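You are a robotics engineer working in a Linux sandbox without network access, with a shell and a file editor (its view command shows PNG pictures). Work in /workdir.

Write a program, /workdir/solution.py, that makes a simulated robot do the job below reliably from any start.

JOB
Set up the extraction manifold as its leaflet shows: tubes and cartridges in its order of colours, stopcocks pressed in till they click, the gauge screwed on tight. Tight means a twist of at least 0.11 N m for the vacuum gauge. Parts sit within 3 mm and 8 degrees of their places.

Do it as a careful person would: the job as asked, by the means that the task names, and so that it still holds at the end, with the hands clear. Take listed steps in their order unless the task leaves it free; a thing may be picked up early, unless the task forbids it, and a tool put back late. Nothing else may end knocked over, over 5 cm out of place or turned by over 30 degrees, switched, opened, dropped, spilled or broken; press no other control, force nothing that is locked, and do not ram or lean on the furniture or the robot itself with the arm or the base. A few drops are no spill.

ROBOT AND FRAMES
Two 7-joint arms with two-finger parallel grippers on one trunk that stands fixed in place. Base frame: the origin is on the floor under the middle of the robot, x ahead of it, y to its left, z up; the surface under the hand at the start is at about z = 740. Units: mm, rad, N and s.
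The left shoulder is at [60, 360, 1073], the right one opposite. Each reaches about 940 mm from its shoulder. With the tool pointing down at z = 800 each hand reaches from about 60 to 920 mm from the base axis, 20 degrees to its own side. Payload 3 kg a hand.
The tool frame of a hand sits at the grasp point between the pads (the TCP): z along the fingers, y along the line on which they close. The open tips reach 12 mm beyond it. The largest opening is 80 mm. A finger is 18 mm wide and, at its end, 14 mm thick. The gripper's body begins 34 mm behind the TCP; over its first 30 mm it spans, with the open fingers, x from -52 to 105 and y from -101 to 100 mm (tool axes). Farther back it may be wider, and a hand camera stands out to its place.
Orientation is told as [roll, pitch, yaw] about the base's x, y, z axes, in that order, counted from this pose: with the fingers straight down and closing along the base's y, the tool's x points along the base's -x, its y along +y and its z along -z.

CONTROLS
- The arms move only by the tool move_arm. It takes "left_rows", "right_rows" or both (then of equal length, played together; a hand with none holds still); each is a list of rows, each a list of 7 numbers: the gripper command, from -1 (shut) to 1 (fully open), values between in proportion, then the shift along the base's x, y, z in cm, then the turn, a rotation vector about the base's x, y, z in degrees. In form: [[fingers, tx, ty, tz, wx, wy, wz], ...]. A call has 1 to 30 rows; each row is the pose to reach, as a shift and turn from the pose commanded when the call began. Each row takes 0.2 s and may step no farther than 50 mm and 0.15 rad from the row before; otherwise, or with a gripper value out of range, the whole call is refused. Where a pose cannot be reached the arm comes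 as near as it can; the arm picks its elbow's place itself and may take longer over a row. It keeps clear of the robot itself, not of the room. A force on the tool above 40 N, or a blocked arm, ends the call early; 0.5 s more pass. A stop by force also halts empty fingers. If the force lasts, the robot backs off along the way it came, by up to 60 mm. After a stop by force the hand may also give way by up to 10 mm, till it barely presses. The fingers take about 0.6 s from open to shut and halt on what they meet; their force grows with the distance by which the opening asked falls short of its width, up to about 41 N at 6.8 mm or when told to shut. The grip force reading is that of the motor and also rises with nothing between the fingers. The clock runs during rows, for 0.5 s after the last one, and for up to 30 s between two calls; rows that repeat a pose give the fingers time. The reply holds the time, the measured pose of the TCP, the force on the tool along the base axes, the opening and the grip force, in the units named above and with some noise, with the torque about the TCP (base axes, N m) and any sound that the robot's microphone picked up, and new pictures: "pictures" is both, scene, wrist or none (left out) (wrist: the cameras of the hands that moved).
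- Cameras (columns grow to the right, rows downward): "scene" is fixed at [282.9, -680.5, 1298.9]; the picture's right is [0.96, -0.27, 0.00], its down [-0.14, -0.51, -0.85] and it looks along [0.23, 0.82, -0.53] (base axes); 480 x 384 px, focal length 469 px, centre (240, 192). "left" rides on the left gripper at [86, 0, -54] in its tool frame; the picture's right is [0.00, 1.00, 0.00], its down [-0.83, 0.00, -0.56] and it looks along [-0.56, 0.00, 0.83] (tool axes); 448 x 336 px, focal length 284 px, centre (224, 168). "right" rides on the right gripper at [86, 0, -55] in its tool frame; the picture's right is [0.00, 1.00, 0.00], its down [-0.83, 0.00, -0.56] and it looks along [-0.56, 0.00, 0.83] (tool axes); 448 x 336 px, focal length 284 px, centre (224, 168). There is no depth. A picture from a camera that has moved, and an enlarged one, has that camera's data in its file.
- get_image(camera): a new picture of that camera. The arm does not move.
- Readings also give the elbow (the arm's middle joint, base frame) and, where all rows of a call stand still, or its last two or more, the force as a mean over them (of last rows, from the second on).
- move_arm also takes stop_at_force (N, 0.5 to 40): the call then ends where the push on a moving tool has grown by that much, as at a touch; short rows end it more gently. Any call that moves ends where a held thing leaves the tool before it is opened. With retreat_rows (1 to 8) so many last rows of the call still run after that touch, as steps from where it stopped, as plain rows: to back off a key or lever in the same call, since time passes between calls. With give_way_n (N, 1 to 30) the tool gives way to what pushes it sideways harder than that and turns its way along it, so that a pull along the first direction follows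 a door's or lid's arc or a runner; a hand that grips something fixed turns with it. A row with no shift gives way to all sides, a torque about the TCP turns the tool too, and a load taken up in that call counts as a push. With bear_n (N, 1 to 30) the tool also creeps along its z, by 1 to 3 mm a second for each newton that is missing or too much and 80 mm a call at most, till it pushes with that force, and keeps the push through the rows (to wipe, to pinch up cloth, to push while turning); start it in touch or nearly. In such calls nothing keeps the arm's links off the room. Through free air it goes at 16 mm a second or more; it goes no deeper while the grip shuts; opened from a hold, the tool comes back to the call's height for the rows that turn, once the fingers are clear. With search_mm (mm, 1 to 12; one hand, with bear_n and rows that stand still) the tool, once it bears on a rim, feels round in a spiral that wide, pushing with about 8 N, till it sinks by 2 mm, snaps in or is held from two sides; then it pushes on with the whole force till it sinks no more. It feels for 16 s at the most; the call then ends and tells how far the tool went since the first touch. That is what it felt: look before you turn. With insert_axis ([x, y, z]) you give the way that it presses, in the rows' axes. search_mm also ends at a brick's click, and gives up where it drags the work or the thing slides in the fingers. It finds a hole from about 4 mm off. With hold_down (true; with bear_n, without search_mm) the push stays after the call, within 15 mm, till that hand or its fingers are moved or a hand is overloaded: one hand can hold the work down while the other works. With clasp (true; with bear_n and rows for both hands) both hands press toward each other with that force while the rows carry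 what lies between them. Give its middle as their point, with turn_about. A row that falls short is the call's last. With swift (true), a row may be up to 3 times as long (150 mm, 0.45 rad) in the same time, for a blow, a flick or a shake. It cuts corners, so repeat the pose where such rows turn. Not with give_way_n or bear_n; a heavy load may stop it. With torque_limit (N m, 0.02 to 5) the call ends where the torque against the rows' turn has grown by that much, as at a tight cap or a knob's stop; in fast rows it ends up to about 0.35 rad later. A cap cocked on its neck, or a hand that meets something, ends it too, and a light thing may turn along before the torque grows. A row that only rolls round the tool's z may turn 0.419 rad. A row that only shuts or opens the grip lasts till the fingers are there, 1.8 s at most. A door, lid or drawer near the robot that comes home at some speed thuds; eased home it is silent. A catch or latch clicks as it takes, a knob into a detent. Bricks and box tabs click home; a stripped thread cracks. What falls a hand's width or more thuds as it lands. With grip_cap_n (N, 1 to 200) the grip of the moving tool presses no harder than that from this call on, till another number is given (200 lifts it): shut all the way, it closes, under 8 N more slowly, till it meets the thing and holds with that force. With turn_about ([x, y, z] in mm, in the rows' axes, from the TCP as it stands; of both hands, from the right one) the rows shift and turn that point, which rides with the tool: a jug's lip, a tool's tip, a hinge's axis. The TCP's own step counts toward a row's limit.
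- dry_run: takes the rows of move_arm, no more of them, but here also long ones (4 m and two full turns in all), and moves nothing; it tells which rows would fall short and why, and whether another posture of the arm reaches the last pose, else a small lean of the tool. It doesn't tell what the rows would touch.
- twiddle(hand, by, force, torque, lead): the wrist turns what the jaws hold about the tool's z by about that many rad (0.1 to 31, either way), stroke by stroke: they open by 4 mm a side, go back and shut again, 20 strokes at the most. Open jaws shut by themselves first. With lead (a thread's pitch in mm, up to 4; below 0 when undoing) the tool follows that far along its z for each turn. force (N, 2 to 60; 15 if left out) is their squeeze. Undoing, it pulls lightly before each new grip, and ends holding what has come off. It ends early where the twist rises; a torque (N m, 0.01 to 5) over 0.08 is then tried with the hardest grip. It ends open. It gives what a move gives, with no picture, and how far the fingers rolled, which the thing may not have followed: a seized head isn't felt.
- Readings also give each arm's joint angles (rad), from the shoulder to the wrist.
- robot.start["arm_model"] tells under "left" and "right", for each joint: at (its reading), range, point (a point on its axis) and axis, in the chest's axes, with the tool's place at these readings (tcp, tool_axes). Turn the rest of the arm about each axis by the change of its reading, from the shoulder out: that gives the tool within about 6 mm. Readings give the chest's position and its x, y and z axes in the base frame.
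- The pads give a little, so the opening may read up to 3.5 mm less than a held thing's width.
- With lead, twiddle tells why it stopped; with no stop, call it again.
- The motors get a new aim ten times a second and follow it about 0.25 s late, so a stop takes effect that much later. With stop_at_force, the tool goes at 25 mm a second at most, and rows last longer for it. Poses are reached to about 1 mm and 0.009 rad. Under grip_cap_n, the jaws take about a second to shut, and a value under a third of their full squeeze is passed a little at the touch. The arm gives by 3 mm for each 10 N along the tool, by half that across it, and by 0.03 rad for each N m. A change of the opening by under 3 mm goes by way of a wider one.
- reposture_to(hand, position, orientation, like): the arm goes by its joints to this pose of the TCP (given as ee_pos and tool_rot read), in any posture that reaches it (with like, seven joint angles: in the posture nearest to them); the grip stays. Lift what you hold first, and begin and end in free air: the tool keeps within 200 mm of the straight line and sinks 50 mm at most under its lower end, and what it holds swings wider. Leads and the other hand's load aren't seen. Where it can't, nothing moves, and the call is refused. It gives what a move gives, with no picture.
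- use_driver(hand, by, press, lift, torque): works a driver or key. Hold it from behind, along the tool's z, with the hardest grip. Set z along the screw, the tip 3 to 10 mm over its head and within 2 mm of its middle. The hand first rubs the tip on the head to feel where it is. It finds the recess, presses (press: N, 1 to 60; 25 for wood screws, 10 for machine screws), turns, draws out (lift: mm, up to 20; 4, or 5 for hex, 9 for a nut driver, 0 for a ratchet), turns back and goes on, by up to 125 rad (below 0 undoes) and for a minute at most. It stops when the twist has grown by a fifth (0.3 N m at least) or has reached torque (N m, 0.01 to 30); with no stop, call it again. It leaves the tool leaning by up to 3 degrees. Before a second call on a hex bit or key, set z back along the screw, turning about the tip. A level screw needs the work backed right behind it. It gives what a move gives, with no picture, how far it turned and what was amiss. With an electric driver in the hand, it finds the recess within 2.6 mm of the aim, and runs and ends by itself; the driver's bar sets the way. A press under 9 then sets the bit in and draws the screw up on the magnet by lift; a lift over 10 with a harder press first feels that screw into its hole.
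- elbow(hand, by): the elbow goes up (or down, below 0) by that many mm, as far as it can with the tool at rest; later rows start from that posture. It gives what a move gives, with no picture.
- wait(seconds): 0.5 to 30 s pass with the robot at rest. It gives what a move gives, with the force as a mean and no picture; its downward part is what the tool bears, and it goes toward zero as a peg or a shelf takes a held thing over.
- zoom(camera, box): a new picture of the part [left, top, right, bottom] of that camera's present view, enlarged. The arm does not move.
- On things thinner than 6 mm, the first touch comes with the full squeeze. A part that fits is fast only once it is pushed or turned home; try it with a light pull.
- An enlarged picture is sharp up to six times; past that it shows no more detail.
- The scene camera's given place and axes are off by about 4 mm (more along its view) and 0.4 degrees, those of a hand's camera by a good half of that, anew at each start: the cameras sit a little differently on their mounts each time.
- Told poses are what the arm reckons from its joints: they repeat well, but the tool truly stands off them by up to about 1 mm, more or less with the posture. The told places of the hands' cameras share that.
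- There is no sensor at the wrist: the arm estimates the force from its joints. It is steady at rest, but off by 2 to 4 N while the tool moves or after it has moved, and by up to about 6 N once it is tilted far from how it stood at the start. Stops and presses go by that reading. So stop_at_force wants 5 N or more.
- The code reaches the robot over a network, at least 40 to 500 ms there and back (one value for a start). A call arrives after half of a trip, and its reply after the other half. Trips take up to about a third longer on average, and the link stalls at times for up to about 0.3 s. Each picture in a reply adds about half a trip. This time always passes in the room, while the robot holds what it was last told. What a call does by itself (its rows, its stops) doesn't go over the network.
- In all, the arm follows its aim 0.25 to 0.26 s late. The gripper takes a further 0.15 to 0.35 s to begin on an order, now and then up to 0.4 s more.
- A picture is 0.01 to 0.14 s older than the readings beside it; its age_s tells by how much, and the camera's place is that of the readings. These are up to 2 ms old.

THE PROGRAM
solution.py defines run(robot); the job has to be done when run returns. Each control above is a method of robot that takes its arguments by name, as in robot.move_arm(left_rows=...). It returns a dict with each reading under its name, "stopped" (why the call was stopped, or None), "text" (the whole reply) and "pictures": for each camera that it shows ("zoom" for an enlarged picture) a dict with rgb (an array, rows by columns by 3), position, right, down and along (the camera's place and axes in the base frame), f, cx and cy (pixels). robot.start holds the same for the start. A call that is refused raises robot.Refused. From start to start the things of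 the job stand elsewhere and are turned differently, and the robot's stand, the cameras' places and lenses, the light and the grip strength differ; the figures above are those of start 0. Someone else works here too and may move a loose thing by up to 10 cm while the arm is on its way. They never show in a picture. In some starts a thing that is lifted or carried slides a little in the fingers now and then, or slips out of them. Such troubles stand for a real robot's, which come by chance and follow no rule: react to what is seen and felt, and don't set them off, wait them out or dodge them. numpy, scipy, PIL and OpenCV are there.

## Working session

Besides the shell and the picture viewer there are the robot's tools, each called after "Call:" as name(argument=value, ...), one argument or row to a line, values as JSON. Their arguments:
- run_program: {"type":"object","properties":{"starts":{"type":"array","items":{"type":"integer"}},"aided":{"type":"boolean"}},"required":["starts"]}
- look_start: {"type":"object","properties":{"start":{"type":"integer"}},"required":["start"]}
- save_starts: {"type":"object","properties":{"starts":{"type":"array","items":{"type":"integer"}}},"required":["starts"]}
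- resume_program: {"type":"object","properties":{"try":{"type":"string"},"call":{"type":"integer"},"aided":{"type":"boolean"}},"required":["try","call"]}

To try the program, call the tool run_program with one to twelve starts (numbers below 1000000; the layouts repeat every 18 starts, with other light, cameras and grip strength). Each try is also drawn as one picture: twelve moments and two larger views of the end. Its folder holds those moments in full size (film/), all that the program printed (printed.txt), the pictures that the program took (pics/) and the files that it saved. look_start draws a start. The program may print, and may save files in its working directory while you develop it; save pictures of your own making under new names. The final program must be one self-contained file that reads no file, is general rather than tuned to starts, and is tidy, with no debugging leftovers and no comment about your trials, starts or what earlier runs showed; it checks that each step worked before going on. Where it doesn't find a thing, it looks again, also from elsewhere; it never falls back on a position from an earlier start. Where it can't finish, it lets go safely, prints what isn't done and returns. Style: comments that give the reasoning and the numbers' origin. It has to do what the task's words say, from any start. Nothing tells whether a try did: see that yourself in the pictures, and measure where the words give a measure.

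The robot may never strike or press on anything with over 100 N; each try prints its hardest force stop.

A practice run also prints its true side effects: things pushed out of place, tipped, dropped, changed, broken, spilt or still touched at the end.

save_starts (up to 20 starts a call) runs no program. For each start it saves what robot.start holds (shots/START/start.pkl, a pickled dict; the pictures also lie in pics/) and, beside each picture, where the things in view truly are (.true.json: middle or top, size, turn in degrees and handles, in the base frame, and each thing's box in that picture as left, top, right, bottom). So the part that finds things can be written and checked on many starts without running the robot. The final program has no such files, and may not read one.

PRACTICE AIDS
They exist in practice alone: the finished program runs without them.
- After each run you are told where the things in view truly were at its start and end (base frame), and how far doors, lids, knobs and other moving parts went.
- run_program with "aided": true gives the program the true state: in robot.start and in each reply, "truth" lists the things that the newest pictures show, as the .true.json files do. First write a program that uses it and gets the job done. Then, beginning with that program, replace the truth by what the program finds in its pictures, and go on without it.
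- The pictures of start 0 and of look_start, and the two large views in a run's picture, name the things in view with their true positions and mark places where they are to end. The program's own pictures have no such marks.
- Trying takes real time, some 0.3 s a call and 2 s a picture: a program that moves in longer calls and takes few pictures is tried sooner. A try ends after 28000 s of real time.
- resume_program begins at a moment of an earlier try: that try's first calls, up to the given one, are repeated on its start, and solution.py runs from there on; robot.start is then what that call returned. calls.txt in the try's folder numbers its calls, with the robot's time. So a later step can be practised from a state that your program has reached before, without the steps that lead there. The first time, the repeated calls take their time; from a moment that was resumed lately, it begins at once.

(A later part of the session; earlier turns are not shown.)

```bash
cd /workdir && cat src/e_bench.py src/f_mover.py
```

```text
# --------------------------------------------------------------------------------------------------
# What stands on the bench, and how a hand gets to it
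# --------------------------------------------------------------------------------------------------

# For the parts that may lie on their side: the barrel's radius, the stretch of it that the pads may
# hold, and where along it they should be for the part to be stood up.
BARRELS = {'stopcock': (7.0, (0, 25), (18, 23)), 'cartridge': (7.8, (0, 64), (42, 52)),
           'tube': (8.0, (0, 100), (78, 92))}


class Thing:
    def __init__(self, kind, shape, colour=None):
        self.kind, self.shape, self.colour = kind, shape, colour
        self.name = f'{colour} {kind}' if colour else kind
        self.T = None                   # its pose, as long as that is known
        self.last = None                # where it was when it was lost
        self.placed = False
        self.slender = kind in BARRELS
        self.bulk = TANK_BULK if shape is TANK else shape.solids
        self.skin = np.concatenate([solid.skin(2.5 if self.slender else 8) for solid in self.bulk])
        # The point on its axis about which it is looked for and turned; for a tube, near its label.
        self.core = Z * {'stopcock': 12, 'cartridge': 35, 'tube': 66}.get(kind, 0)

    @property
    def upright(self):
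        return angle(self.T[:3, 2], Z) < 25

    @property
    def middle(self):
        return carry(self.T, self.core)

    def points(self, margin=0.0):
        """Points that enclose it with a margin."""
        return np.concatenate([carry(self.T, self.skin) + margin * way for way in (X, Y, Z, -X, -Y, -Z)])

    def solids(self):
        return [] if self.T is None else [solid.at(self.T) for solid in self.bulk]

    def lose(self):
        if self.T is not None:
            self.T, self.last, self.placed = None, self.middle, False


class Room:
    """The obstacles and the floors under them as they stand at one moment."""

    def __init__(self, solids, floors):
        self.solids, self.floors, self.reliefs = solids, floors, {}

    def relief(self, margin, over_floor=None):
        over_floor = margin if over_floor is None else over_floor
        if (margin, over_floor) not in self.reliefs:
            solids = [solid.grown(margin) for solid in self.solids] + [solid.grown(over_floor) for solid in self.floors]
            self.reliefs[margin, over_floor] = Relief(solids, TABLE + over_floor)
        return self.reliefs[margin, over_floor]


class Bench:
    def __init__(self):
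        self.tray, self.leaflet = Thing('tray', TRAY), Thing('leaflet', LEAFLET)
        self.tank, self.carrier = Thing('tank', TANK), Thing('carrier', CARRIER)
        self.lid, self.gauge = Thing('lid', LID), Thing('gauge', GAUGE)
        self.tubes = [Thing('tube', TUBES[colour], colour) for colour in COLOURS]
        self.stopcocks = [Thing('stopcock', STOPCOCK) for _ in PLACES]
        self.cartridges = [Thing('cartridge', CARTRIDGES[colour], colour) for colour in COLOURS]
        self.parts = [self.carrier, *self.tubes, self.lid, *self.stopcocks, *self.cartridges, self.gauge]
        self.order = None               # the leaflet's colours, from left to right
        self.home = None                # the pose in which the tank belongs

    def room(self, but=(), finished=False):
        """The room without some things; if `finished`, with the whole manifold standing at its home."""
        things = [thing for thing in (self.leaflet, self.tank, *self.parts) if thing not in but]
        solids = self.tray.solids()[5:] + [solid for thing in things for solid in thing.solids()]
        return Room(solids + [solid.at(self.home) for solid in MANIFOLD_BULK if finished], self.tray.solids()[:5])

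    def scattered(self):
        """The small parts that are known to lie about."""
        return [part for part in self.parts if part.T is not None and not part.placed
                and (part is self.gauge or part.slender and not part.upright)]

    def ground(self, points):
        """The height of what a part would lie on at these points: table, tray, rim or the closed lid."""
        heights = np.full(np.shape(points)[:-1], TABLE)
        for solid in self.tray.solids()[:5] + self.lid.solids()[:self.lid.placed]:
            enter, leave = solid.span(points * (X + Y), Z)
            heights = np.where(enter < leave, np.maximum(heights, leave), heights)
        return heights

    def level(self, points):
        """Whether the ground is equally high under all of the points, or under each row of them."""
        return np.ptp(self.ground(points), axis=-1) < 1

    def resting(self, part, T):
        """The pose of a lying part once it has sunk and tipped until its middle is as low as the ground allows."""
        rods = [solid for solid in part.bulk if solid.round]
        stations = np.concatenate([solid.T[2, 3] + solid.half[2] * np.linspace(-1, 1, 12) for solid in rods])
        balance = (stations.min() + stations.max()) / 2
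        middle, way = carry(T, balance * Z), unit(T[:3, 2] * (X + Y))
        ground = self.ground(middle + np.outer(stations - balance, way))
        ground[ground > self.ground(middle) + 10] = TABLE           # beside the lid, not on it
        slopes = np.radians(np.arange(-40, 40.1, 0.4))
        least = ground + np.repeat([solid.half[0] for solid in rods], 12)
        heights = (least - np.outer(slopes, stations - balance)).max(1)
        k = (heights + 0.01 * np.abs(slopes)).argmin()
        R = about(np.cross(way, Z), np.degrees(slopes[k] - np.arcsin(T[2, 2]))) @ T[:3, :3]
        return pose(np.r_[middle[:2], heights[k]] - balance * R[:, 2], R)

    def lying_poses(self, part, point):
        """The ways in which a slender part may lie at this point.

        A stopcock rolls till its handle touches, 16 degrees under the level, on either side.
        """
        for yaw, roll in itertools.product(range(0, 360, 10), (74, -74) if part.kind == 'stopcock' else (0,)):
            R = about(Z, yaw) @ about(Y, 90) @ about(Z, roll)
            yield self.resting(part, pose(point - R @ part.core, R))


class Grasps:
    """Ways to take a thing: tool poses, the thing's pose in the tool once the pads have squared it up,
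    the widths that the fingers must pass and that they shut on, and a cost for each way."""

    def __init__(self, tools, grips, widths, shut, costs):
        self.tools, self.grips, self.widths, self.shut, self.costs = (
            tools, grips, *np.broadcast_arrays(widths, shut, costs))

    def __len__(self):
        return len(self.tools)

    def __getitem__(self, which):
        return Grasps(self.tools[which], self.grips[which], self.widths[which], self.shut[which], self.costs[which])


def poses(places, turns):
    T = np.tile(np.eye(4), (len(turns), 1, 1))
    T[:, :3, 3], T[:, :3, :3] = places, turns
    return T


def turned(order, *degrees):
    return Rotation.from_euler(order, np.column_stack(degrees), degrees=True).as_matrix()


def spun(T, step):
    """The pose, turned about its own z in these steps."""
    return T @ poses(0, turned('Z', np.arange(0, 360, step)))


def top_grasps(thing, point, width, yaws, leans=(0,)):
    """Grasps from above at a point of the thing. At yaw 0 the fingers close along its y."""
    yaw, lean = np.transpose(list(itertools.product(yaws, leans)))
    local = poses(point, turned('ZY', yaw, lean) @ DOWN)
    return Grasps(thing.T @ local, np.linalg.inv(local), width, width, np.abs(lean) / 10)


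PAD = box((-9.5, 9.5), (-99, 99), (-6, 12.7))           # all that lies between the pads, with 0.5 mm to spare
FINGER = box((-9.5, 9.5), (-99, 99), (-34, 12.7))


def side_grasps(thing, to_stand, seed):
    """Random grasps on a lying part: fit to stand it up with, or else just to shift it with.

    A grasp is skewed about the upright, rolled about the part, and leans toward the part's top. In
    a skewed one the part swings square to the pads as they shut, unless they meet its two ends.
    """
    radius, stretch, stations = BARRELS[thing.kind]
    random, count = np.random.default_rng(seed), 1200 if to_stand else 8000

    def draw(low, high, plain=0.0):
        return random.uniform(low, high, count) * (random.random(count) >= plain)

    if to_stand:        # with the camera over the tip, so that it shows the tip going in
        skew, lean, station = draw(-16, 16, 0.6), draw(-4, 48), draw(*stations)
        aside = flip = np.zeros(count)
    else:               # a tenth each are square to the part and along it
        skew, lean, station = draw(-110, 110, 0.1).clip(-90, 90), draw(-48, 48, 0.2), draw(*stretch)
        aside, flip = draw(-6, 6, 0.5), 180 * random.integers(2, size=count)
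    roll, depth = draw(-18, 18, 0.5), 5.5 - draw(0, 3, 0.6)
    axis = thing.T[:3, 2]
    across = unit(np.cross(Z, axis))
    lying = np.column_stack([axis, across, np.cross(axis, across)])
    # The pad is 18 by 17.7 mm with its middle 3.35 mm past the TCP. Its lowest corner goes `depth` under the axis.
    height = 9 * np.abs(np.sin(np.radians(lean))) + 8.85 * np.cos(np.radians(lean)) - depth

    def tools(skews, asides):
        rolled = lying @ turned('ZX', skews, roll)
        turns = rolled @ turned('YZ', lean, flip) @ DOWN
        middle = station[:, None] * axis + asides[:, None] * rolled[..., 0] + height[:, None] * rolled[..., 2]
        return poses(thing.T[:3, 3] + middle - 3.35 * turns[..., 2], turns)

    taken, grips = tools(skew, aside), np.linalg.inv(tools(0 * skew, 0 * aside)) @ thing.T
    # The fingers are centred on all that they must pass on their way down.
    skin = riding(np.linalg.inv(taken) @ thing.T, thing.skin)
    enter, leave = FINGER.span(skin, -taken[:, None, 2, :3] * (1, 0, 1))
    low, high = (sign * np.where((enter < leave) & (leave > 0), sign * skin[..., 1], 0).max(1) for sign in (-1, 1))
    taken[:, :3, 3] += taken[:, :3, 1] * (low + high)[:, None] / 2
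    ticks = np.arange(stretch[0] + 0.5, stretch[1])[:, None] * Z
    held = np.min([(PAD.distance(riding(T, ticks)) < -0.5).sum(1)       # mm of the barrel between the pads
                   for T in (grips, np.linalg.inv(taken) @ thing.T)], 0)
    costs = np.abs(roll) / 10 + (5.5 - depth) / 2 + np.abs(aside) / 6 + np.maximum(13 - held, 0) / 3
    if to_stand:
        squared = riding(grips, thing.skin)
        plain = ~((PAD.distance(squared) < 0) & (np.abs(squared[..., 1]) > radius + 0.3)).any(1)
        costs += np.abs(skew) / 6 + np.abs(lean - 40) / 20          # the more it leans, the less the hand tilts later
        return Grasps(taken, grips, high - low, 2 * radius, costs)[plain & (held >= 7)]
    costs += np.abs(skew) / 25 + np.abs(lean) / 40 + np.abs(station - np.mean(stretch)) / 15
    return Grasps(taken, grips, high - low, 2 * radius, costs)[held >= 7]


def fingers_free(relief, tools, gaps):
    free, gaps = np.zeros(len(tools), bool), np.ceil(gaps)
    for gap in np.unique(gaps):
        free[gaps == gap] = relief.rise(tools[gaps == gap], finger_skin(gap)) < 0
    return free


SLACKS = (5.0, 3.0, 1.5)        # mm to spare on either side of a finger; the arm misses a pose by 1 mm


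def roomy(room, grasps):
    """Those grasps for which the hand has room, with the opening that the room allows as their width."""
    grasps = grasps[room.relief(SLACKS[-1], 0.8).rise(grasps.tools, finger_skin(16)[::7]) < 0]
    grasps = grasps[room.relief(4).rise(grasps.tools, HAND) < 0]
    slacks = np.zeros(len(grasps))
    for slack in SLACKS:
        left = np.flatnonzero((slacks == 0) & (grasps.widths + 2 * slack <= 80))
        for share in (1, 0.66, 0.33, 0):            # all along the fingers' way as they shut
            gaps = share * (grasps.widths[left] + 2 * slack) + (1 - share) * grasps.shut[left]
            left = left[fingers_free(room.relief(slack, 0.8), grasps.tools[left], gaps)]
        slacks[left] = slack
    grasps, slacks = grasps[slacks > 0], slacks[slacks > 0]
    grasps = Grasps(grasps.tools, grasps.grips, grasps.widths + 2 * slacks, grasps.shut, grasps.costs + 7.5 / slacks)
    return grasps[np.argsort(grasps.costs)]


def strain(arm, tools, room):
    """A cost for each tool pose: none where the arm is at ease and on its own side, infinite where it
    cannot take the pose, or not 40 mm above it, or not with its forearm clear."""
    if not len(tools):
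        return np.zeros(0)
    joints, margin = arm.solve(tools)
    margin = np.minimum(margin, arm.solve(pose(40 * Z) @ tools, joints)[1])
    forearm = arm.forearm(joints)
    free = (room.relief(0).under(forearm) < forearm[..., 2] - 15).all(1)
    crossing = np.maximum(-arm.side * tools[:, 1, 3], 0) / 300
    # With the sixth joint near zero the fifth and the last one line up, and must spin for small moves.
    twist = 3 * np.maximum(np.abs(joints[:, 4]) - 1.6, 0) + 4 * np.maximum(0.7 - joints[:, 5], 0)
    usable = free & (margin > 0.06) & (np.abs(joints[:, 4]) < 2.2)
    return np.where(usable, 10 * np.maximum(0.4 - margin, 0) + crossing + twist, np.inf)


def route(arm, goal, relief, points):
    """Tool poses that lead up, across and down to the goal, no higher than the relief demands.

    The tool turns as it would if the joints went straight to their goal, so that none runs into
    its end. Returns None if the arm cannot follow.
    """
    end = arm.solve([goal])[0][0]
    way = goal[:3, 3] - arm.tool[:3, 3]
    count = 4 * int(max(np.linalg.norm(way) / 44, np.abs(end - arm.joints)[[0, 4, 5, 6]].sum() / 0.2) + 1)
    shares = np.linspace(0, 1, count + 1)[:, None]
    joints = arm.joints + shares * (end - arm.joints)
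    path = poses(arm.tool[:3, 3] + shares * way, arm.kinematics(joints)[0][:, :3, :3])
    if arm.off(pose(arm.tool[:3, 3], goal[:3, :3])) < 60:
        turn = rotvec(goal[:3, :3] @ arm.tool[:3, :3].T)
        path[:, :3, :3] = Rotation.from_rotvec(shares * turn).as_matrix() @ arm.tool[:3, :3]
    path[0], path[-1] = arm.tool, goal
    rise = relief.rise(path, points)
    needed = maximum_filter1d(np.where(rise > 0, path[:, 2, 3] + rise, 0), 9)        # every fourth pose is a row
    heights = np.maximum(path[:, 2, 3], needed)
    path[:, 2, 3] = np.minimum(np.maximum.accumulate(heights), np.maximum.accumulate(heights[::-1])[::-1])
    return [*path[::4], goal] if (arm.solve(path[4::4], joints[4::4])[1] > 0.01).all() else None


# --------------------------------------------------------------------------------------------------
# Getting about: one arm works at a time, and the other one waits at its own side
# --------------------------------------------------------------------------------------------------

HIGH = 1130.0           # a tool at this height is clear of everything; the leaflet reaches to 1005


class Mover:
    def __init__(self, robot, bench):
        self.bench, self.arms, self.parked = bench, (Arm(robot, 'left'), Arm(robot, 'right')), set()

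    def glide(self, arm, goal, opening=None):
        """Takes the tool to a pose, from above and with 12 mm to spare on the way. Returns whether it got there."""
        points = [HAND, finger_skin(arm.gap), finger_skin(opening or arm.gap)]
        points = np.concatenate(points + ([carry(arm.grip, arm.load.skin)] if arm.load else []))
        path = route(arm, goal, self.bench.room([arm.load]).relief(12), points)
        if path and arm.move(*path, opening=opening):
            raise Trouble(f'the {arm.name} hand was stopped on its way: {arm.reply["stopped"]}')
        return arm.off(goal) < 8

    def retire(self, arm):
        """Takes the tool to its waiting place; if the joints are wound up for that, then by a swing in free air."""
        waiting = pose((330, 560 * arm.side, HIGH), DOWN)
        if not self.glide(arm, waiting):
            arm.move(pose((*arm.tool[:2, 3], max(arm.tool[2, 3], HIGH)), arm.tool[:3, :3]))
            arm.swing(waiting, arm.solve([waiting])[0][0])

    def go(self, arm, goal, opening=None):
        if not self.glide(arm, goal, opening):
            self.retire(arm)
            if not self.glide(arm, goal, opening):
                raise Trouble(f'the {arm.name} hand cannot get where it should')

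    def park(self, arm):
        if arm not in self.parked:
            self.retire(arm)
            self.parked.add(arm)

    def travel(self, arm, goal, opening=None):
        for other in self.arms:
            if other is not arm:
                self.park(other)
        self.parked.discard(arm)
        self.go(arm, goal, opening)

    def handiest(self, tools, room):
        """The arm that takes one of these tool poses most easily, and that pose."""
        costs = np.array([strain(arm, tools, room) + [arm.off(tool) / 200 for tool in tools] for arm in self.arms])
        if not np.isfinite(costs).any():
            raise Trouble('no hand can get there')
        which, k = np.unravel_index(costs.argmin(), costs.shape)
        return self.arms[which], tools[k]

    def vantage(self, point, distance, way=-Z):
        """Takes a camera to look at a point along that way, or leaning forward from it. Returns its arm."""
        room, points = self.bench.room(), np.concatenate([HAND, finger_skin(80)])
        for lean in (0, 0.25, 0.5):
            along = unit(way + lean * X)
            tools = spun(pose(point - distance * along, axes(along, Y)), 30) @ inverse(MOUNT)
            try:
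                arm, tool = self.handiest(tools[room.relief(20).rise(tools, points) < 0], room)
            except Trouble:
                continue
            self.travel(arm, tool)
            return arm
        raise Trouble('no hand can get there to look')
```

```bash
cd /workdir && cat src/g_eyes.py src/h_hands.py
```

```text
# --------------------------------------------------------------------------------------------------
# Finding things and measuring them
# --------------------------------------------------------------------------------------------------

# How far a guess may be off, along and about x, y and z: on known level ground, and on any other.
LEVEL, UNEVEN = (5, 5, 0.3, 0.1, 0.1, 3), (5, 5, 3, 1.5, 1.5, 3)
SEEN = 0.25             # a thing that is there has steps under 0.3 to 0.9 of its edges, bare ground under 0.1
# The yaws at which a larger thing is looked for, and a score between those of true and of false finds.
SEARCHES = {'tank': (range(-30, 31, 5), 0.35), 'lid': (range(0, 180, 5), 0.55),
            'carrier': (range(0, 180, 5), 0.45), 'gauge': ((0,), 0.75)}
# Places to look down on, in the tray's frame. The first two see nearly all of the bench; the others
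# see what the tank and the racks hide from those, and the edges.
LOOKOUTS = [(-60, -300, 0), (60, 40, 0), (110, -230, 0), (-170, -90, 0), (-130, 200, 0), (-60, -500, 0), (0, -150, 0)]


def around(points, reach):
    """The corners of level squares round the points."""
    corners = reach * np.array(list(itertools.product((-1, 1), (-1, 1), (0,))))
    return (np.reshape(points, (-1, 1, 3)) + corners).reshape(-1, 3)


class Eyes:
    def __init__(self, bench, mover):
        self.bench, self.mover = bench, mover

    def survey(self):
        """Finds the tray, the tank, the leaflet with its colours, and as many of the parts as can be seen."""
        bench = self.bench
        for ahead in (520, 640, 420):
            if self.overview(ahead):
                break
        else:
            raise Trouble('the tray with the tank is not to be seen')
        bench.home = bench.tank.T
        self.read_leaflet()
        self.sort_tubes()
        self.look_for(bench.parts)

    def overview(self, ahead):
        """Both cameras look straight down from half a metre over the table, side by side."""
        bench, arms, pictures = self.bench, self.mover.arms, []
        for arm in arms:
            self.mover.go(arm, pose((ahead, 40 + 240 * arm.side, 1260), axes(-Z, Y)) @ inverse(MOUNT), 80)
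            pictures.append(arm.picture())
            arm.calibrate([arm.lens, pictures[-1]])
        views = [arm.view(picture) for arm, picture in zip(arms, pictures)]
        guesses = [pose((ahead + 80, 80, TABLE + TRAY_DEPTH), about(Z, yaw)) for yaw in range(-30, 31, 3)]
        score, guess = search(TRAY, guesses, views, (250, 300), 7)[0]
        if score < 0.3:
            return False
        bench.tray.T = fit(TRAY, guess, views, 10, LEVEL)[0]
        for thing in (bench.lid, bench.carrier, bench.gauge):
            self.spot(thing, views, carry(bench.tray.T, (-40, 0, 0)), (300, 450))
        # The cartridge block and the lid are white, which tells each camera's colour cast.
        whites = carry(bench.tray.T, [(-35 + x, -261 + y, 30) for x in (-12, 0, 12) for y in (-42, 0, 42)])
        if bench.lid.T is not None:
            whites = np.r_[whites, carry(bench.lid.T, [(x, y, LID_TOP) for x in (-30, 30) for y in (-80, -50, 50, 80)])]
        for arm, view in zip(arms, views):
            if view.shows(whites).any():
                arm.white = np.median(sample(view.rgb, view.pixels(whites[view.shows(whites)])), 0)
        bench.tank.T = bench.tray.T
        return self.measure(bench.tank, [arm.view(picture) for arm, picture in zip(arms, pictures)])

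    def read_leaflet(self):
        bench = self.bench
        for aside in (0, -90, 90):
            # It leans behind the tray, and is looked at nearly square on.
            arm = self.mover.vantage(carry(bench.tray.T, (215, aside, 105)), 460, unit((0.75, 0, -0.65)))
            view = arm.look()
            guesses = [bench.tray.T @ pose((190, 0, -TRAY_DEPTH), about(Z, yaw)) for yaw in range(-20, 21, 2)]
            score, guess = search(LEAFLET, guesses, [view], (110, 300), 5)[0]
            if score < 0.3:
                continue
            bench.leaflet.T = fit(LEAFLET, guess, [view], 8, LEVEL)[0]
            drawn, paper = [carry(bench.leaflet.T, tube) for tube in DRAWN_TUBES], carry(bench.leaflet.T, BARE_PAPER)
            view = arm.look(around([*drawn[0], *drawn[-1], *paper], 30))
            bench.order = colour_order([view.at(tube) - np.median(view.at(paper), 0) for tube in drawn])
            if bench.order:
                return
        raise Trouble("the leaflet's colours cannot be read")

    def sort_tubes(self):
        """Tells the tubes in their rack apart by their labels, seen from above and in front."""
        bench = self.bench
        feet = carry(bench.tray.T, RACK_PLACES)
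        for back in (120, 220, 170):
            view = self.mover.vantage(feet.mean(0) - back * X, 400).look()
            labels = [foot + 8 * unit((view.eye - foot) * (1, 1, 0)) + np.arange(60, 92, 4)[:, None] * Z for foot in feet]
            order = colour_order([view.at(label) for label in labels])
            if order:
                for tube in bench.tubes:
                    tube.T = pose(feet[order.index(tube.colour)], bench.tray.T[:3, :3])
                return
        raise Trouble('the four tubes are not in their rack')

    def look_for(self, things):
        """Looks round until the place of each is known: first where one was last, then everywhere."""
        points = [thing.last for thing in things if thing.T is None and thing.last is not None]
        for point in (*points, *carry(self.bench.tray.T, LOOKOUTS)):
            if any(thing.T is None for thing in things):
                for glimpse in self.scan(point, 400):
                    if any(thing.T is None for thing in things) and self.vacant(glimpse):
                        self.scan(glimpse, 280)

    def find(self, *things):
        self.look_for(things)
        for thing in things:
            if thing.T is None:
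                raise Trouble(f'the {thing.name} is nowhere to be seen')

    def vacant(self, point):
        return all(solid.distance(point) > 6 for part in self.bench.parts for solid in part.solids())

    def scan(self, place, distance):
        """Looks down on a place for every part that is not known. Returns where some show only in part."""
        bench, glimpses = self.bench, []
        arm = self.mover.vantage(np.r_[place[:2], bench.ground(place)], distance)
        view = arm.look()
        for thing in (bench.tank, bench.lid, bench.carrier, bench.gauge):
            if thing.T is None and not thing.placed:
                self.spot(thing, [view], view.point(view.centre, TABLE + TRAY_DEPTH), 250)
        # Stopcocks come last: by then the ends of the cartridges, which are beige too, are accounted for.
        for alike in (*([part] for part in bench.cartridges + bench.tubes), bench.stopcocks):
            missing = [part for part in alike if part.T is None and not part.placed]
            reach = 55 if alike[0].colour else 30
            for point in self.suspects(missing[0], view) if missing else ():
                if not view.shows(around(point, reach / 2)).all():
                    glimpses.append(point)
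                elif missing and self.vacant(point) and self.locate(missing[0], arm.look(around(point, reach)), point):
                    missing.pop(0)
        return glimpses

    def spot(self, thing, views, middle, span):
        """Searches wide pictures for one of the larger things."""
        yaws, least = SEARCHES[thing.kind]
        guesses = [pose(middle, self.bench.tray.T[:3, :3] @ about(Z, yaw)) for yaw in yaws]
        score, guess = search(thing.shape, guesses, views, span, 5)[0]
        if score > least:
            guess[2, 3] = self.bench.ground(guess[:3, 3])
            thing.T = guess
            if not self.measure(thing, views):
                thing.T = None

    def suspects(self, part, view):
        """The places in a wide picture that have the part's colour and, roughly, its outline."""
        bench = self.bench
        for floor in (TABLE + 4, bench.ground(bench.lid.middle)) if bench.lid.placed else (TABLE + 4,):
            points = spots(view, part.colour or part.kind, floor + 8, bench.room([part]).solids)
            within = np.abs(carry(inverse(bench.tray.T), points) - (-30, -50, 0)) < (330, 560, np.inf)
            for point in points[within.all(1) & (np.abs(bench.ground(points) - floor) < 8)][:12]:
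                if search(part.shape, bench.lying_poses(part, point), [view], 16, 2.7)[0][0] > 0.2:
                    yield point

    def locate(self, part, view, point):
        """Fits a lying part near this point, whichever way it lies. Returns whether it is there.

        Its middle looks the same from both ends, so the best find is set against the best one the
        other way round. Each is also tried a little along its axis and, on the tray's rim, tipped.
        """
        bench, screens, fits = self.bench, self.bench.room([part]).solids, []
        hits = search(part.shape, bench.lying_poses(part, point), [view], 18, 2)
        for _, guess in (hits[0], next(hit for hit in hits if angle(hit[1][:3, 2], hits[0][1][:3, 2]) > 120)):
            # It goes along the line of sight to the height at which it would rest there.
            found = carry(guess, part.core)
            middle = view.point(view.pixels(found), carry(bench.resting(part, guess), part.core)[2])
            guess = bench.resting(part, shifted(guess, middle - found))
            level, basis = bench.level(around(carry(guess, part.skin), 4)), axes(Z, guess[:3, 2])
            spread = (4, 4, 0.5, 5, 1, 6) if level else (4, 4, 1.5, 20, 5, 6)
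            for along, tip in itertools.product((-4, 0, 4), (0,) if level else (-16, -8, 0, 8, 16)):
                start = nudged(guess, np.r_[along * basis[:, 0], tip * basis[:, 1]], middle)
                T, share = fit(part.shape, start, [view], 3, spread, basis, screens, part.core)
                fits.append((T, share - abs(tip) / 1000))
        T, share = max(fits, key=lambda hit: hit[1])
        if share > SEEN + 0.05:
            part.T = T
        return share > SEEN + 0.05

    def measure(self, thing, views):
        """Fits a thing anew, within some 8 mm of where it was. Returns whether it is there."""
        bench = self.bench
        if not thing.upright:
            return self.locate(thing, views[0], thing.middle)
        turns = {'stopcock': range(-12, 13, 6), 'tank': range(-6, 7, 3), 'lid': range(-6, 7, 3),
                 'carrier': range(-6, 7, 3)}.get(thing.kind, (0,))
        guesses = [thing.T @ pose(R=about(Z, turn)) for turn in turns]
        sunk = thing.placed and thing.kind in ('carrier', 'tube')           # those show through the glass
        # Its height is known, unless it reaches onto the tray's rim or has yet to be shown to sit right down.
        level = thing.kind != 'cartridge' and (thing.placed or bench.level(thing.points(3)))
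        T, share = fit(thing.shape, search(thing.shape, guesses, views, 8, 2)[0][1], views, 4, LEVEL if level else UNEVEN,
                       screens=bench.room([thing, bench.tank] if sunk else [thing]).solids)
        if share > SEEN:
            thing.T = T
        return share > SEEN

    def confirm(self, thing, arm):
        """Measures a thing from where this arm is. Returns whether it is there."""
        return self.measure(thing, [arm.look(thing.points(12 if thing.upright else 22))])

    def inspect(self, thing, arm=None):
        """Measures a thing from where this arm is, and failing that, from above and then from in front."""
        if arm and self.confirm(thing, arm):
            return
        for way in (unit((0.8, 0, -0.6)), -Z) if thing.slender and thing.upright else (-Z, unit((0.4, 0, -0.9))):
            if self.confirm(thing, self.mover.vantage(thing.middle, 200 if thing.slender else 320, way)):
                return
        thing.lose()
        raise Trouble(f'the {thing.name} is not where it should be')

    def measure_grip(self, arm, socket=None):
        """Fits the held thing in the hand, where it lies square between the pads but may have slid.

        The stopcock that it is to go into is fitted in the same picture, so that the errors of arm
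        and camera drop out of the way from one to the other.
        """
        thing, fits = arm.load, []
        view = arm.look(np.concatenate([part.points(6) for part in (thing, socket) if part]))
        basis = axes(thing.T[:3, 2], np.cross(arm.tool[:3, 1], thing.T[:3, 2]))
        for reach, slide, swing in ((2, 1.5, 3), (7, 4, 8)):
            spread = (slide, 0.4, slide, 0.7, swing, 15 if thing.kind == 'stopcock' else 0.7)
            fits.append(fit(thing.shape, thing.T, [view], reach, spread, basis, (), carry(inverse(arm.grip), 3.35 * Z), 4))
        # The far-reaching fit may be drawn to edges behind the thing, so it counts only if it is clearly better.
        T, share = fits[fits[1][1] > fits[0][1] + 0.06]
        if share > SEEN:
            thing.T, arm.grip = T, inverse(arm.tool) @ T
        if socket:          # the picture tells least about how far away it is
            T, share = fit(socket.shape, socket.T, [view], 3, (0.8, 2, 1, 0.1, 0.1, 3), axes(Z, view.camera[:3, 2]),
                           self.bench.room([socket, self.bench.lid]).solids, rounds=4)
            socket.T = T if share > SEEN else socket.T


# --------------------------------------------------------------------------------------------------
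# Single acts: picking a thing up, putting it into its place, laying it elsewhere
# --------------------------------------------------------------------------------------------------

# Where a thing is tried until it goes in, in mm ahead and aside of its aim as the camera sees it. The
# narrowest sockets take a tip that is 1.5 mm off, so tries that lie 2.1 mm apart leave nothing out.
PROBES = [0 * X, 0 * X] + [2.1 * about(Z, turn) @ X for turn in (0, 180, 60, 240, 120, 300)] + [
    3.7 * about(Z, turn) @ X for turn in (0, 180, 30, 210, 150, 330, 90, 270)]


class Seat:
    """The poses in which a thing may be put, and the stopcock that they are on, if any. `entry` tells how
    far over them the thing can first meet a rim, and `end` to where it is lowered: under them, if it is to bear."""

    def __init__(self, poses_, entry, end=-3.0, force=8.0, socket=None):
        self.poses, self.entry, self.end, self.force = np.reshape(poses_, (-1, 4, 4)), entry, end, force
        self.socket = socket
        self.sunk = entry > 100         # in the tank, which the relief takes for solid


class Plan:
    def __init__(self, cost=np.inf, arm=None, grasp=None, place=None):
        self.cost, self.arm, self.grasp, self.place = cost, arm, grasp, place


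def way_out(thing, grip):
    """How the opened hand leaves a thing before it rises, in the tool frame.

    A cartridge's flange is wider than the opened pads, so they first back off it sideways.
    """
    axis = grip[:3, 2]
    return -26 * unit(Z - axis * axis[2]) * (thing.kind == 'cartridge')


class Hands:
    def __init__(self, bench, mover, eyes):
        self.bench, self.mover, self.eyes = bench, mover, eyes
        self.seed = 0                   # of the random grasps; a new one after each trouble

    def plan(self, thing, grasps, seat=None, arm=None, room=None):
        """The best arm, grasp and pose on the seat. If an arm is given, it is over the thing already."""
        room, best = room or self.bench.room([thing]), Plan()
        grasps = roomy(room, grasps)[:80]
        for hand in [arm] if arm else self.mover.arms:
            costs = grasps.costs + strain(hand, grasps.tools, room)
            if arm:
                costs += [arm.off(pose(arm.tool[:3, 3], tool[:3, :3])) / 30 for tool in grasps.tools]
            for k in np.argsort(costs)[:30]:
                if costs[k] > best.cost - 0.2 or costs[k] == np.inf:
                    break
                extra, place = self.best_place(hand, thing, grasps[k:k + 1], seat, room) if seat else (0, None)
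                if costs[k] + extra < best.cost:
                    best = Plan(costs[k] + extra, hand, grasps[k:k + 1], place)
        return best

    def best_place(self, arm, thing, grasp, seat, room):
        """The cost of the easiest of the seat's poses for a thing so held, and that pose."""
        grip, tips = grasp.grips[0], finger_skin(grasp.shut[0] + 6)
        tools, out = seat.poses @ inverse(grip), way_out(thing, grip)
        free = room.relief(4).rise(tools, np.r_[HAND, HAND + out]) < 0
        if not seat.sunk:
            free &= room.relief(1.5).rise(tools, np.r_[tips, tips + out / 2, tips + out]) < 0
        if not free.any():
            return np.inf, None
        costs = strain(arm, tools[free], room)
        if out.any():
            costs = np.maximum(costs, strain(arm, tools[free] @ pose(out), room))
        if not seat.sunk:
            costs += 2 * (room.relief(5).rise(tools[free], np.r_[tips, tips + out]) > 0)
        return costs.min(), seat.poses[free][costs.argmin()]

    def pick(self, thing, offer, seat=None, squeeze=200):
        """Picks a thing up by one of the grasps that `offer` gives. Returns the arm and the pose on the seat."""
        plan = self.plan(thing, offer(), seat)
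        if not plan.arm:
            raise Trouble(f'no hand has room to take the {thing.name}')
        arm = plan.arm
        self.mover.travel(arm, shifted(plan.grasp.tools[0], (60 if thing.slender else 90) * Z), plan.grasp.widths[0])
        # Someone may have moved it while the hand was on its way.
        self.eyes.inspect(thing, arm)
        plan = self.plan(thing, offer(), seat, arm)
        if not plan.arm:
            raise Trouble(f'the {arm.name} hand has no room to take the {thing.name}')
        tool = plan.grasp.tools[0]
        self.mover.travel(arm, shifted(tool, 40 * Z), plan.grasp.widths[0])
        if arm.move(shifted(tool, 24 * Z), step=9) or arm.move(tool, step=4, stop_at_force=9):
            arm.move(shifted(arm.tool, 45 * Z), step=15)
            self.eyes.inspect(thing)
            raise Trouble(f'the fingers met something on their way down to the {thing.name}')
        arm.move(tool, opening=0, hold=3, grip_cap_n=squeeze)
        if arm.gap < plan.grasp.shut[0] - 5:            # the pads give by up to 3.5 mm
            arm.move(arm.tool, shifted(arm.tool, 45 * Z), step=15, opening=plan.grasp.shut[0] + 4)
            self.eyes.inspect(thing)
            raise Trouble(f'the fingers missed the {thing.name}')
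        arm.load, arm.source = thing, arm.tool
        if arm.gap < plan.grasp.shut[0] + 3:            # the pads have squared and centred it
            arm.grip = shifted(plan.grasp.grips[0], carry(inverse(arm.tool), tool[:3, 3]) * (1, 0, 1))
        else:
            arm.grip = inverse(arm.tool) @ thing.T
        if arm.move(shifted(arm.tool, (25 if thing.kind == 'tank' else 45) * Z), step=12):
            raise Trouble(f'the {thing.name} did not come up')
        return arm, plan.place

    def lower(self, arm, place, force, step):
        """Lowers the held thing toward a pose until it bears with that force."""
        return arm.move(place @ inverse(arm.grip), step=step, stop_at_force=force)

    def insert(self, arm, place, seat):
        """Brings the held thing to its pose on the seat, feeling about for the way in where it meets a rim."""
        thing, height = arm.load, seat.entry + 3
        self.eyes.measure_grip(arm)
        self.mover.travel(arm, shifted(place, (seat.entry + 12) * Z) @ inverse(arm.grip))
        facing = axes(Z, (arm.tool @ arm.mount)[:3, 2])
        for aside in PROBES:
            self.eyes.measure_grip(arm, seat.socket)        # it may slide on the way, or from being pressed on a rim
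            if seat.socket:
                place = pose(carry(seat.socket.T, 25 * Z), place[:3, :3])
            aim = shifted(place, facing @ aside)
            arm.move(shifted(aim, height * Z) @ inverse(arm.grip), step=8, hold=1)
            self.lower(arm, shifted(aim, seat.end * Z), seat.force, 3.5 if seat.sunk else 1.5)
            short = (thing.T - place)[2, 3]
            if short < min((seat.entry + max(seat.end, 0)) / 2, 12):        # more than half way in
                return
            height = max(short, min(seat.entry, short + 5)) + 4
            arm.move(shifted(arm.tool, (height - short) * Z))
        raise Trouble(f'the {thing.name} does not go in')

    def let_go(self, arm, rise=60, back_off=False):
        """Opens by 3 mm a side and leaves the thing where it is."""
        thing, arm.load = arm.load, None
        arm.move(arm.tool, opening=max(arm.gap, thing.slender * 15) + 7, hold=2)
        away = arm.tool @ pose(way_out(thing, arm.grip) * back_off)
        arm.move(away, shifted(away, 20 * Z), step=10)
        arm.move(shifted(away, rise * Z))

    def put(self, arm, place, seat, rise=60):
        """Inserts the held thing, lets go of it, and looks whether it has stayed."""
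        thing = arm.load
        self.insert(arm, place, seat)
        self.let_go(arm, rise, True)
        self.check(thing, place, arm)

    def check(self, thing, place, arm=None):
        """Looks whether a thing is at its place. One that stands in a narrow socket can be nowhere near it but there."""
        thing.T, thing.placed = place, True
        for looker in (arm, None):
            self.eyes.inspect(thing, looker)
            if thing.kind in ('stopcock', 'cartridge') or np.linalg.norm((thing.T - place)[:3, 3]) < 3.5:
                return
        thing.placed = False
        raise Trouble(f'the {thing.name} is off its place')

    def set_down(self, arm, place, force=8):
        self.mover.travel(arm, shifted(place, 16 * Z) @ inverse(arm.grip))
        self.lower(arm, place, force, 3)
        self.let_go(arm)

    def press(self, top):
        """Presses down on a point with the ends of the fingers, at 12 N."""
        arm, tool = self.mover.handiest(spun(pose(top + 16 * Z, DOWN), 30), self.bench.room())
        self.mover.travel(arm, shifted(tool, 10 * Z), 4)
        arm.move(shifted(tool, -14 * Z), step=2, stop_at_force=12)
        arm.move(shifted(tool, 30 * Z), step=15)

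    def handling(self, part, to_stand=False):
        """The grasps on a loose part as it lies or stands now."""
        if part.kind == 'gauge':
            return top_grasps(part, 33 * Z, 40, range(0, 360, 15), (0, -15, 15, -30, 30))
        return side_grasps(part, to_stand, self.seed)

    def clear_spot(self, arm):
        """Where to lay the held part, and turned how, for a hand to take it with ease, now and at the end."""
        bench, part = self.bench, arm.load
        room = bench.room([part], finished=True)
        # The tray, less its margins, and the table for 180 mm on either side of it.
        grid = np.stack(np.meshgrid(np.arange(-160, 81, 20), np.arange(-540, 521, 20), [0]), -1).reshape(-1, 3)
        places = carry(bench.tray.T, grid)
        places[:, 2] = bench.ground(places)
        # Half a cartridge is 40 mm: so much and more is kept from the rim and from all other things.
        places = places[bench.level(places[:, None] + 50 * spun(pose(), 30)[:, :3, 0])
                        & (Relief([solid.grown(60) for solid in room.solids], 0).under(places) == 0)]
        lowest = min(part.points()[:, 2].min(), carry(arm.tool, finger_skin(arm.gap))[:, 2].min())
        later = self.handling(part, True)
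        later = inverse(later.grips[later.costs.argmin()])
        places = places[np.argsort(np.linalg.norm(places - part.middle, axis=1))]
        for lot in np.split(places, range(60, len(places), 60)):            # the nearest first
            drops = np.reshape([nudged(part.T, np.r_[(place - part.middle)[:2], place[2] + 1 - lowest, 0, 0, yaw], part.middle)
                                for place in lot for yaw in range(0, 360, 30)], (-1, 4, 4))
            for tool in (inverse(arm.grip), later):
                drops = drops[room.relief(15, 2).rise(drops @ tool, HAND) < 0]
            costs = (strain(arm, drops @ inverse(arm.grip), room)
                     + np.min([strain(hand, drops @ later, room) for hand in self.mover.arms], 0)
                     + np.linalg.norm(drops[:, :3, 3] - part.middle, axis=1) / 150)
            if (costs < 6).any():
                return drops[costs.argmin()]
        raise Trouble(f'there is no clear spot for the {part.name}')

    def shift(self, part):
        """Lays a part down elsewhere, and finds how it lies there."""
        arm, _ = self.pick(part, lambda: self.handling(part))
        self.set_down(arm, self.clear_spot(arm))
        point = part.middle
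        if part.slender:            # it has rolled or swung as the pads let go
            arm = self.mover.vantage(point, 220)
            if not self.eyes.locate(part, arm.look(around(point, 60)), point):
                part.lose()
                raise Trouble(f'the {part.name} did not stay where it was laid')

    def recover(self):
        """After a trouble: what a hand holds goes back to where it was taken, and the hands come up."""
        self.seed += 1
        for arm in self.mover.arms:
            if arm not in self.mover.parked:
                try:
                    arm.move(shifted(arm.tool, 40 * Z), step=15)
                    if arm.load:
                        self.set_down(arm, shifted(arm.source, Z) @ arm.grip)
                except Trouble as trouble:
                    print(f'Then {trouble}.')
```

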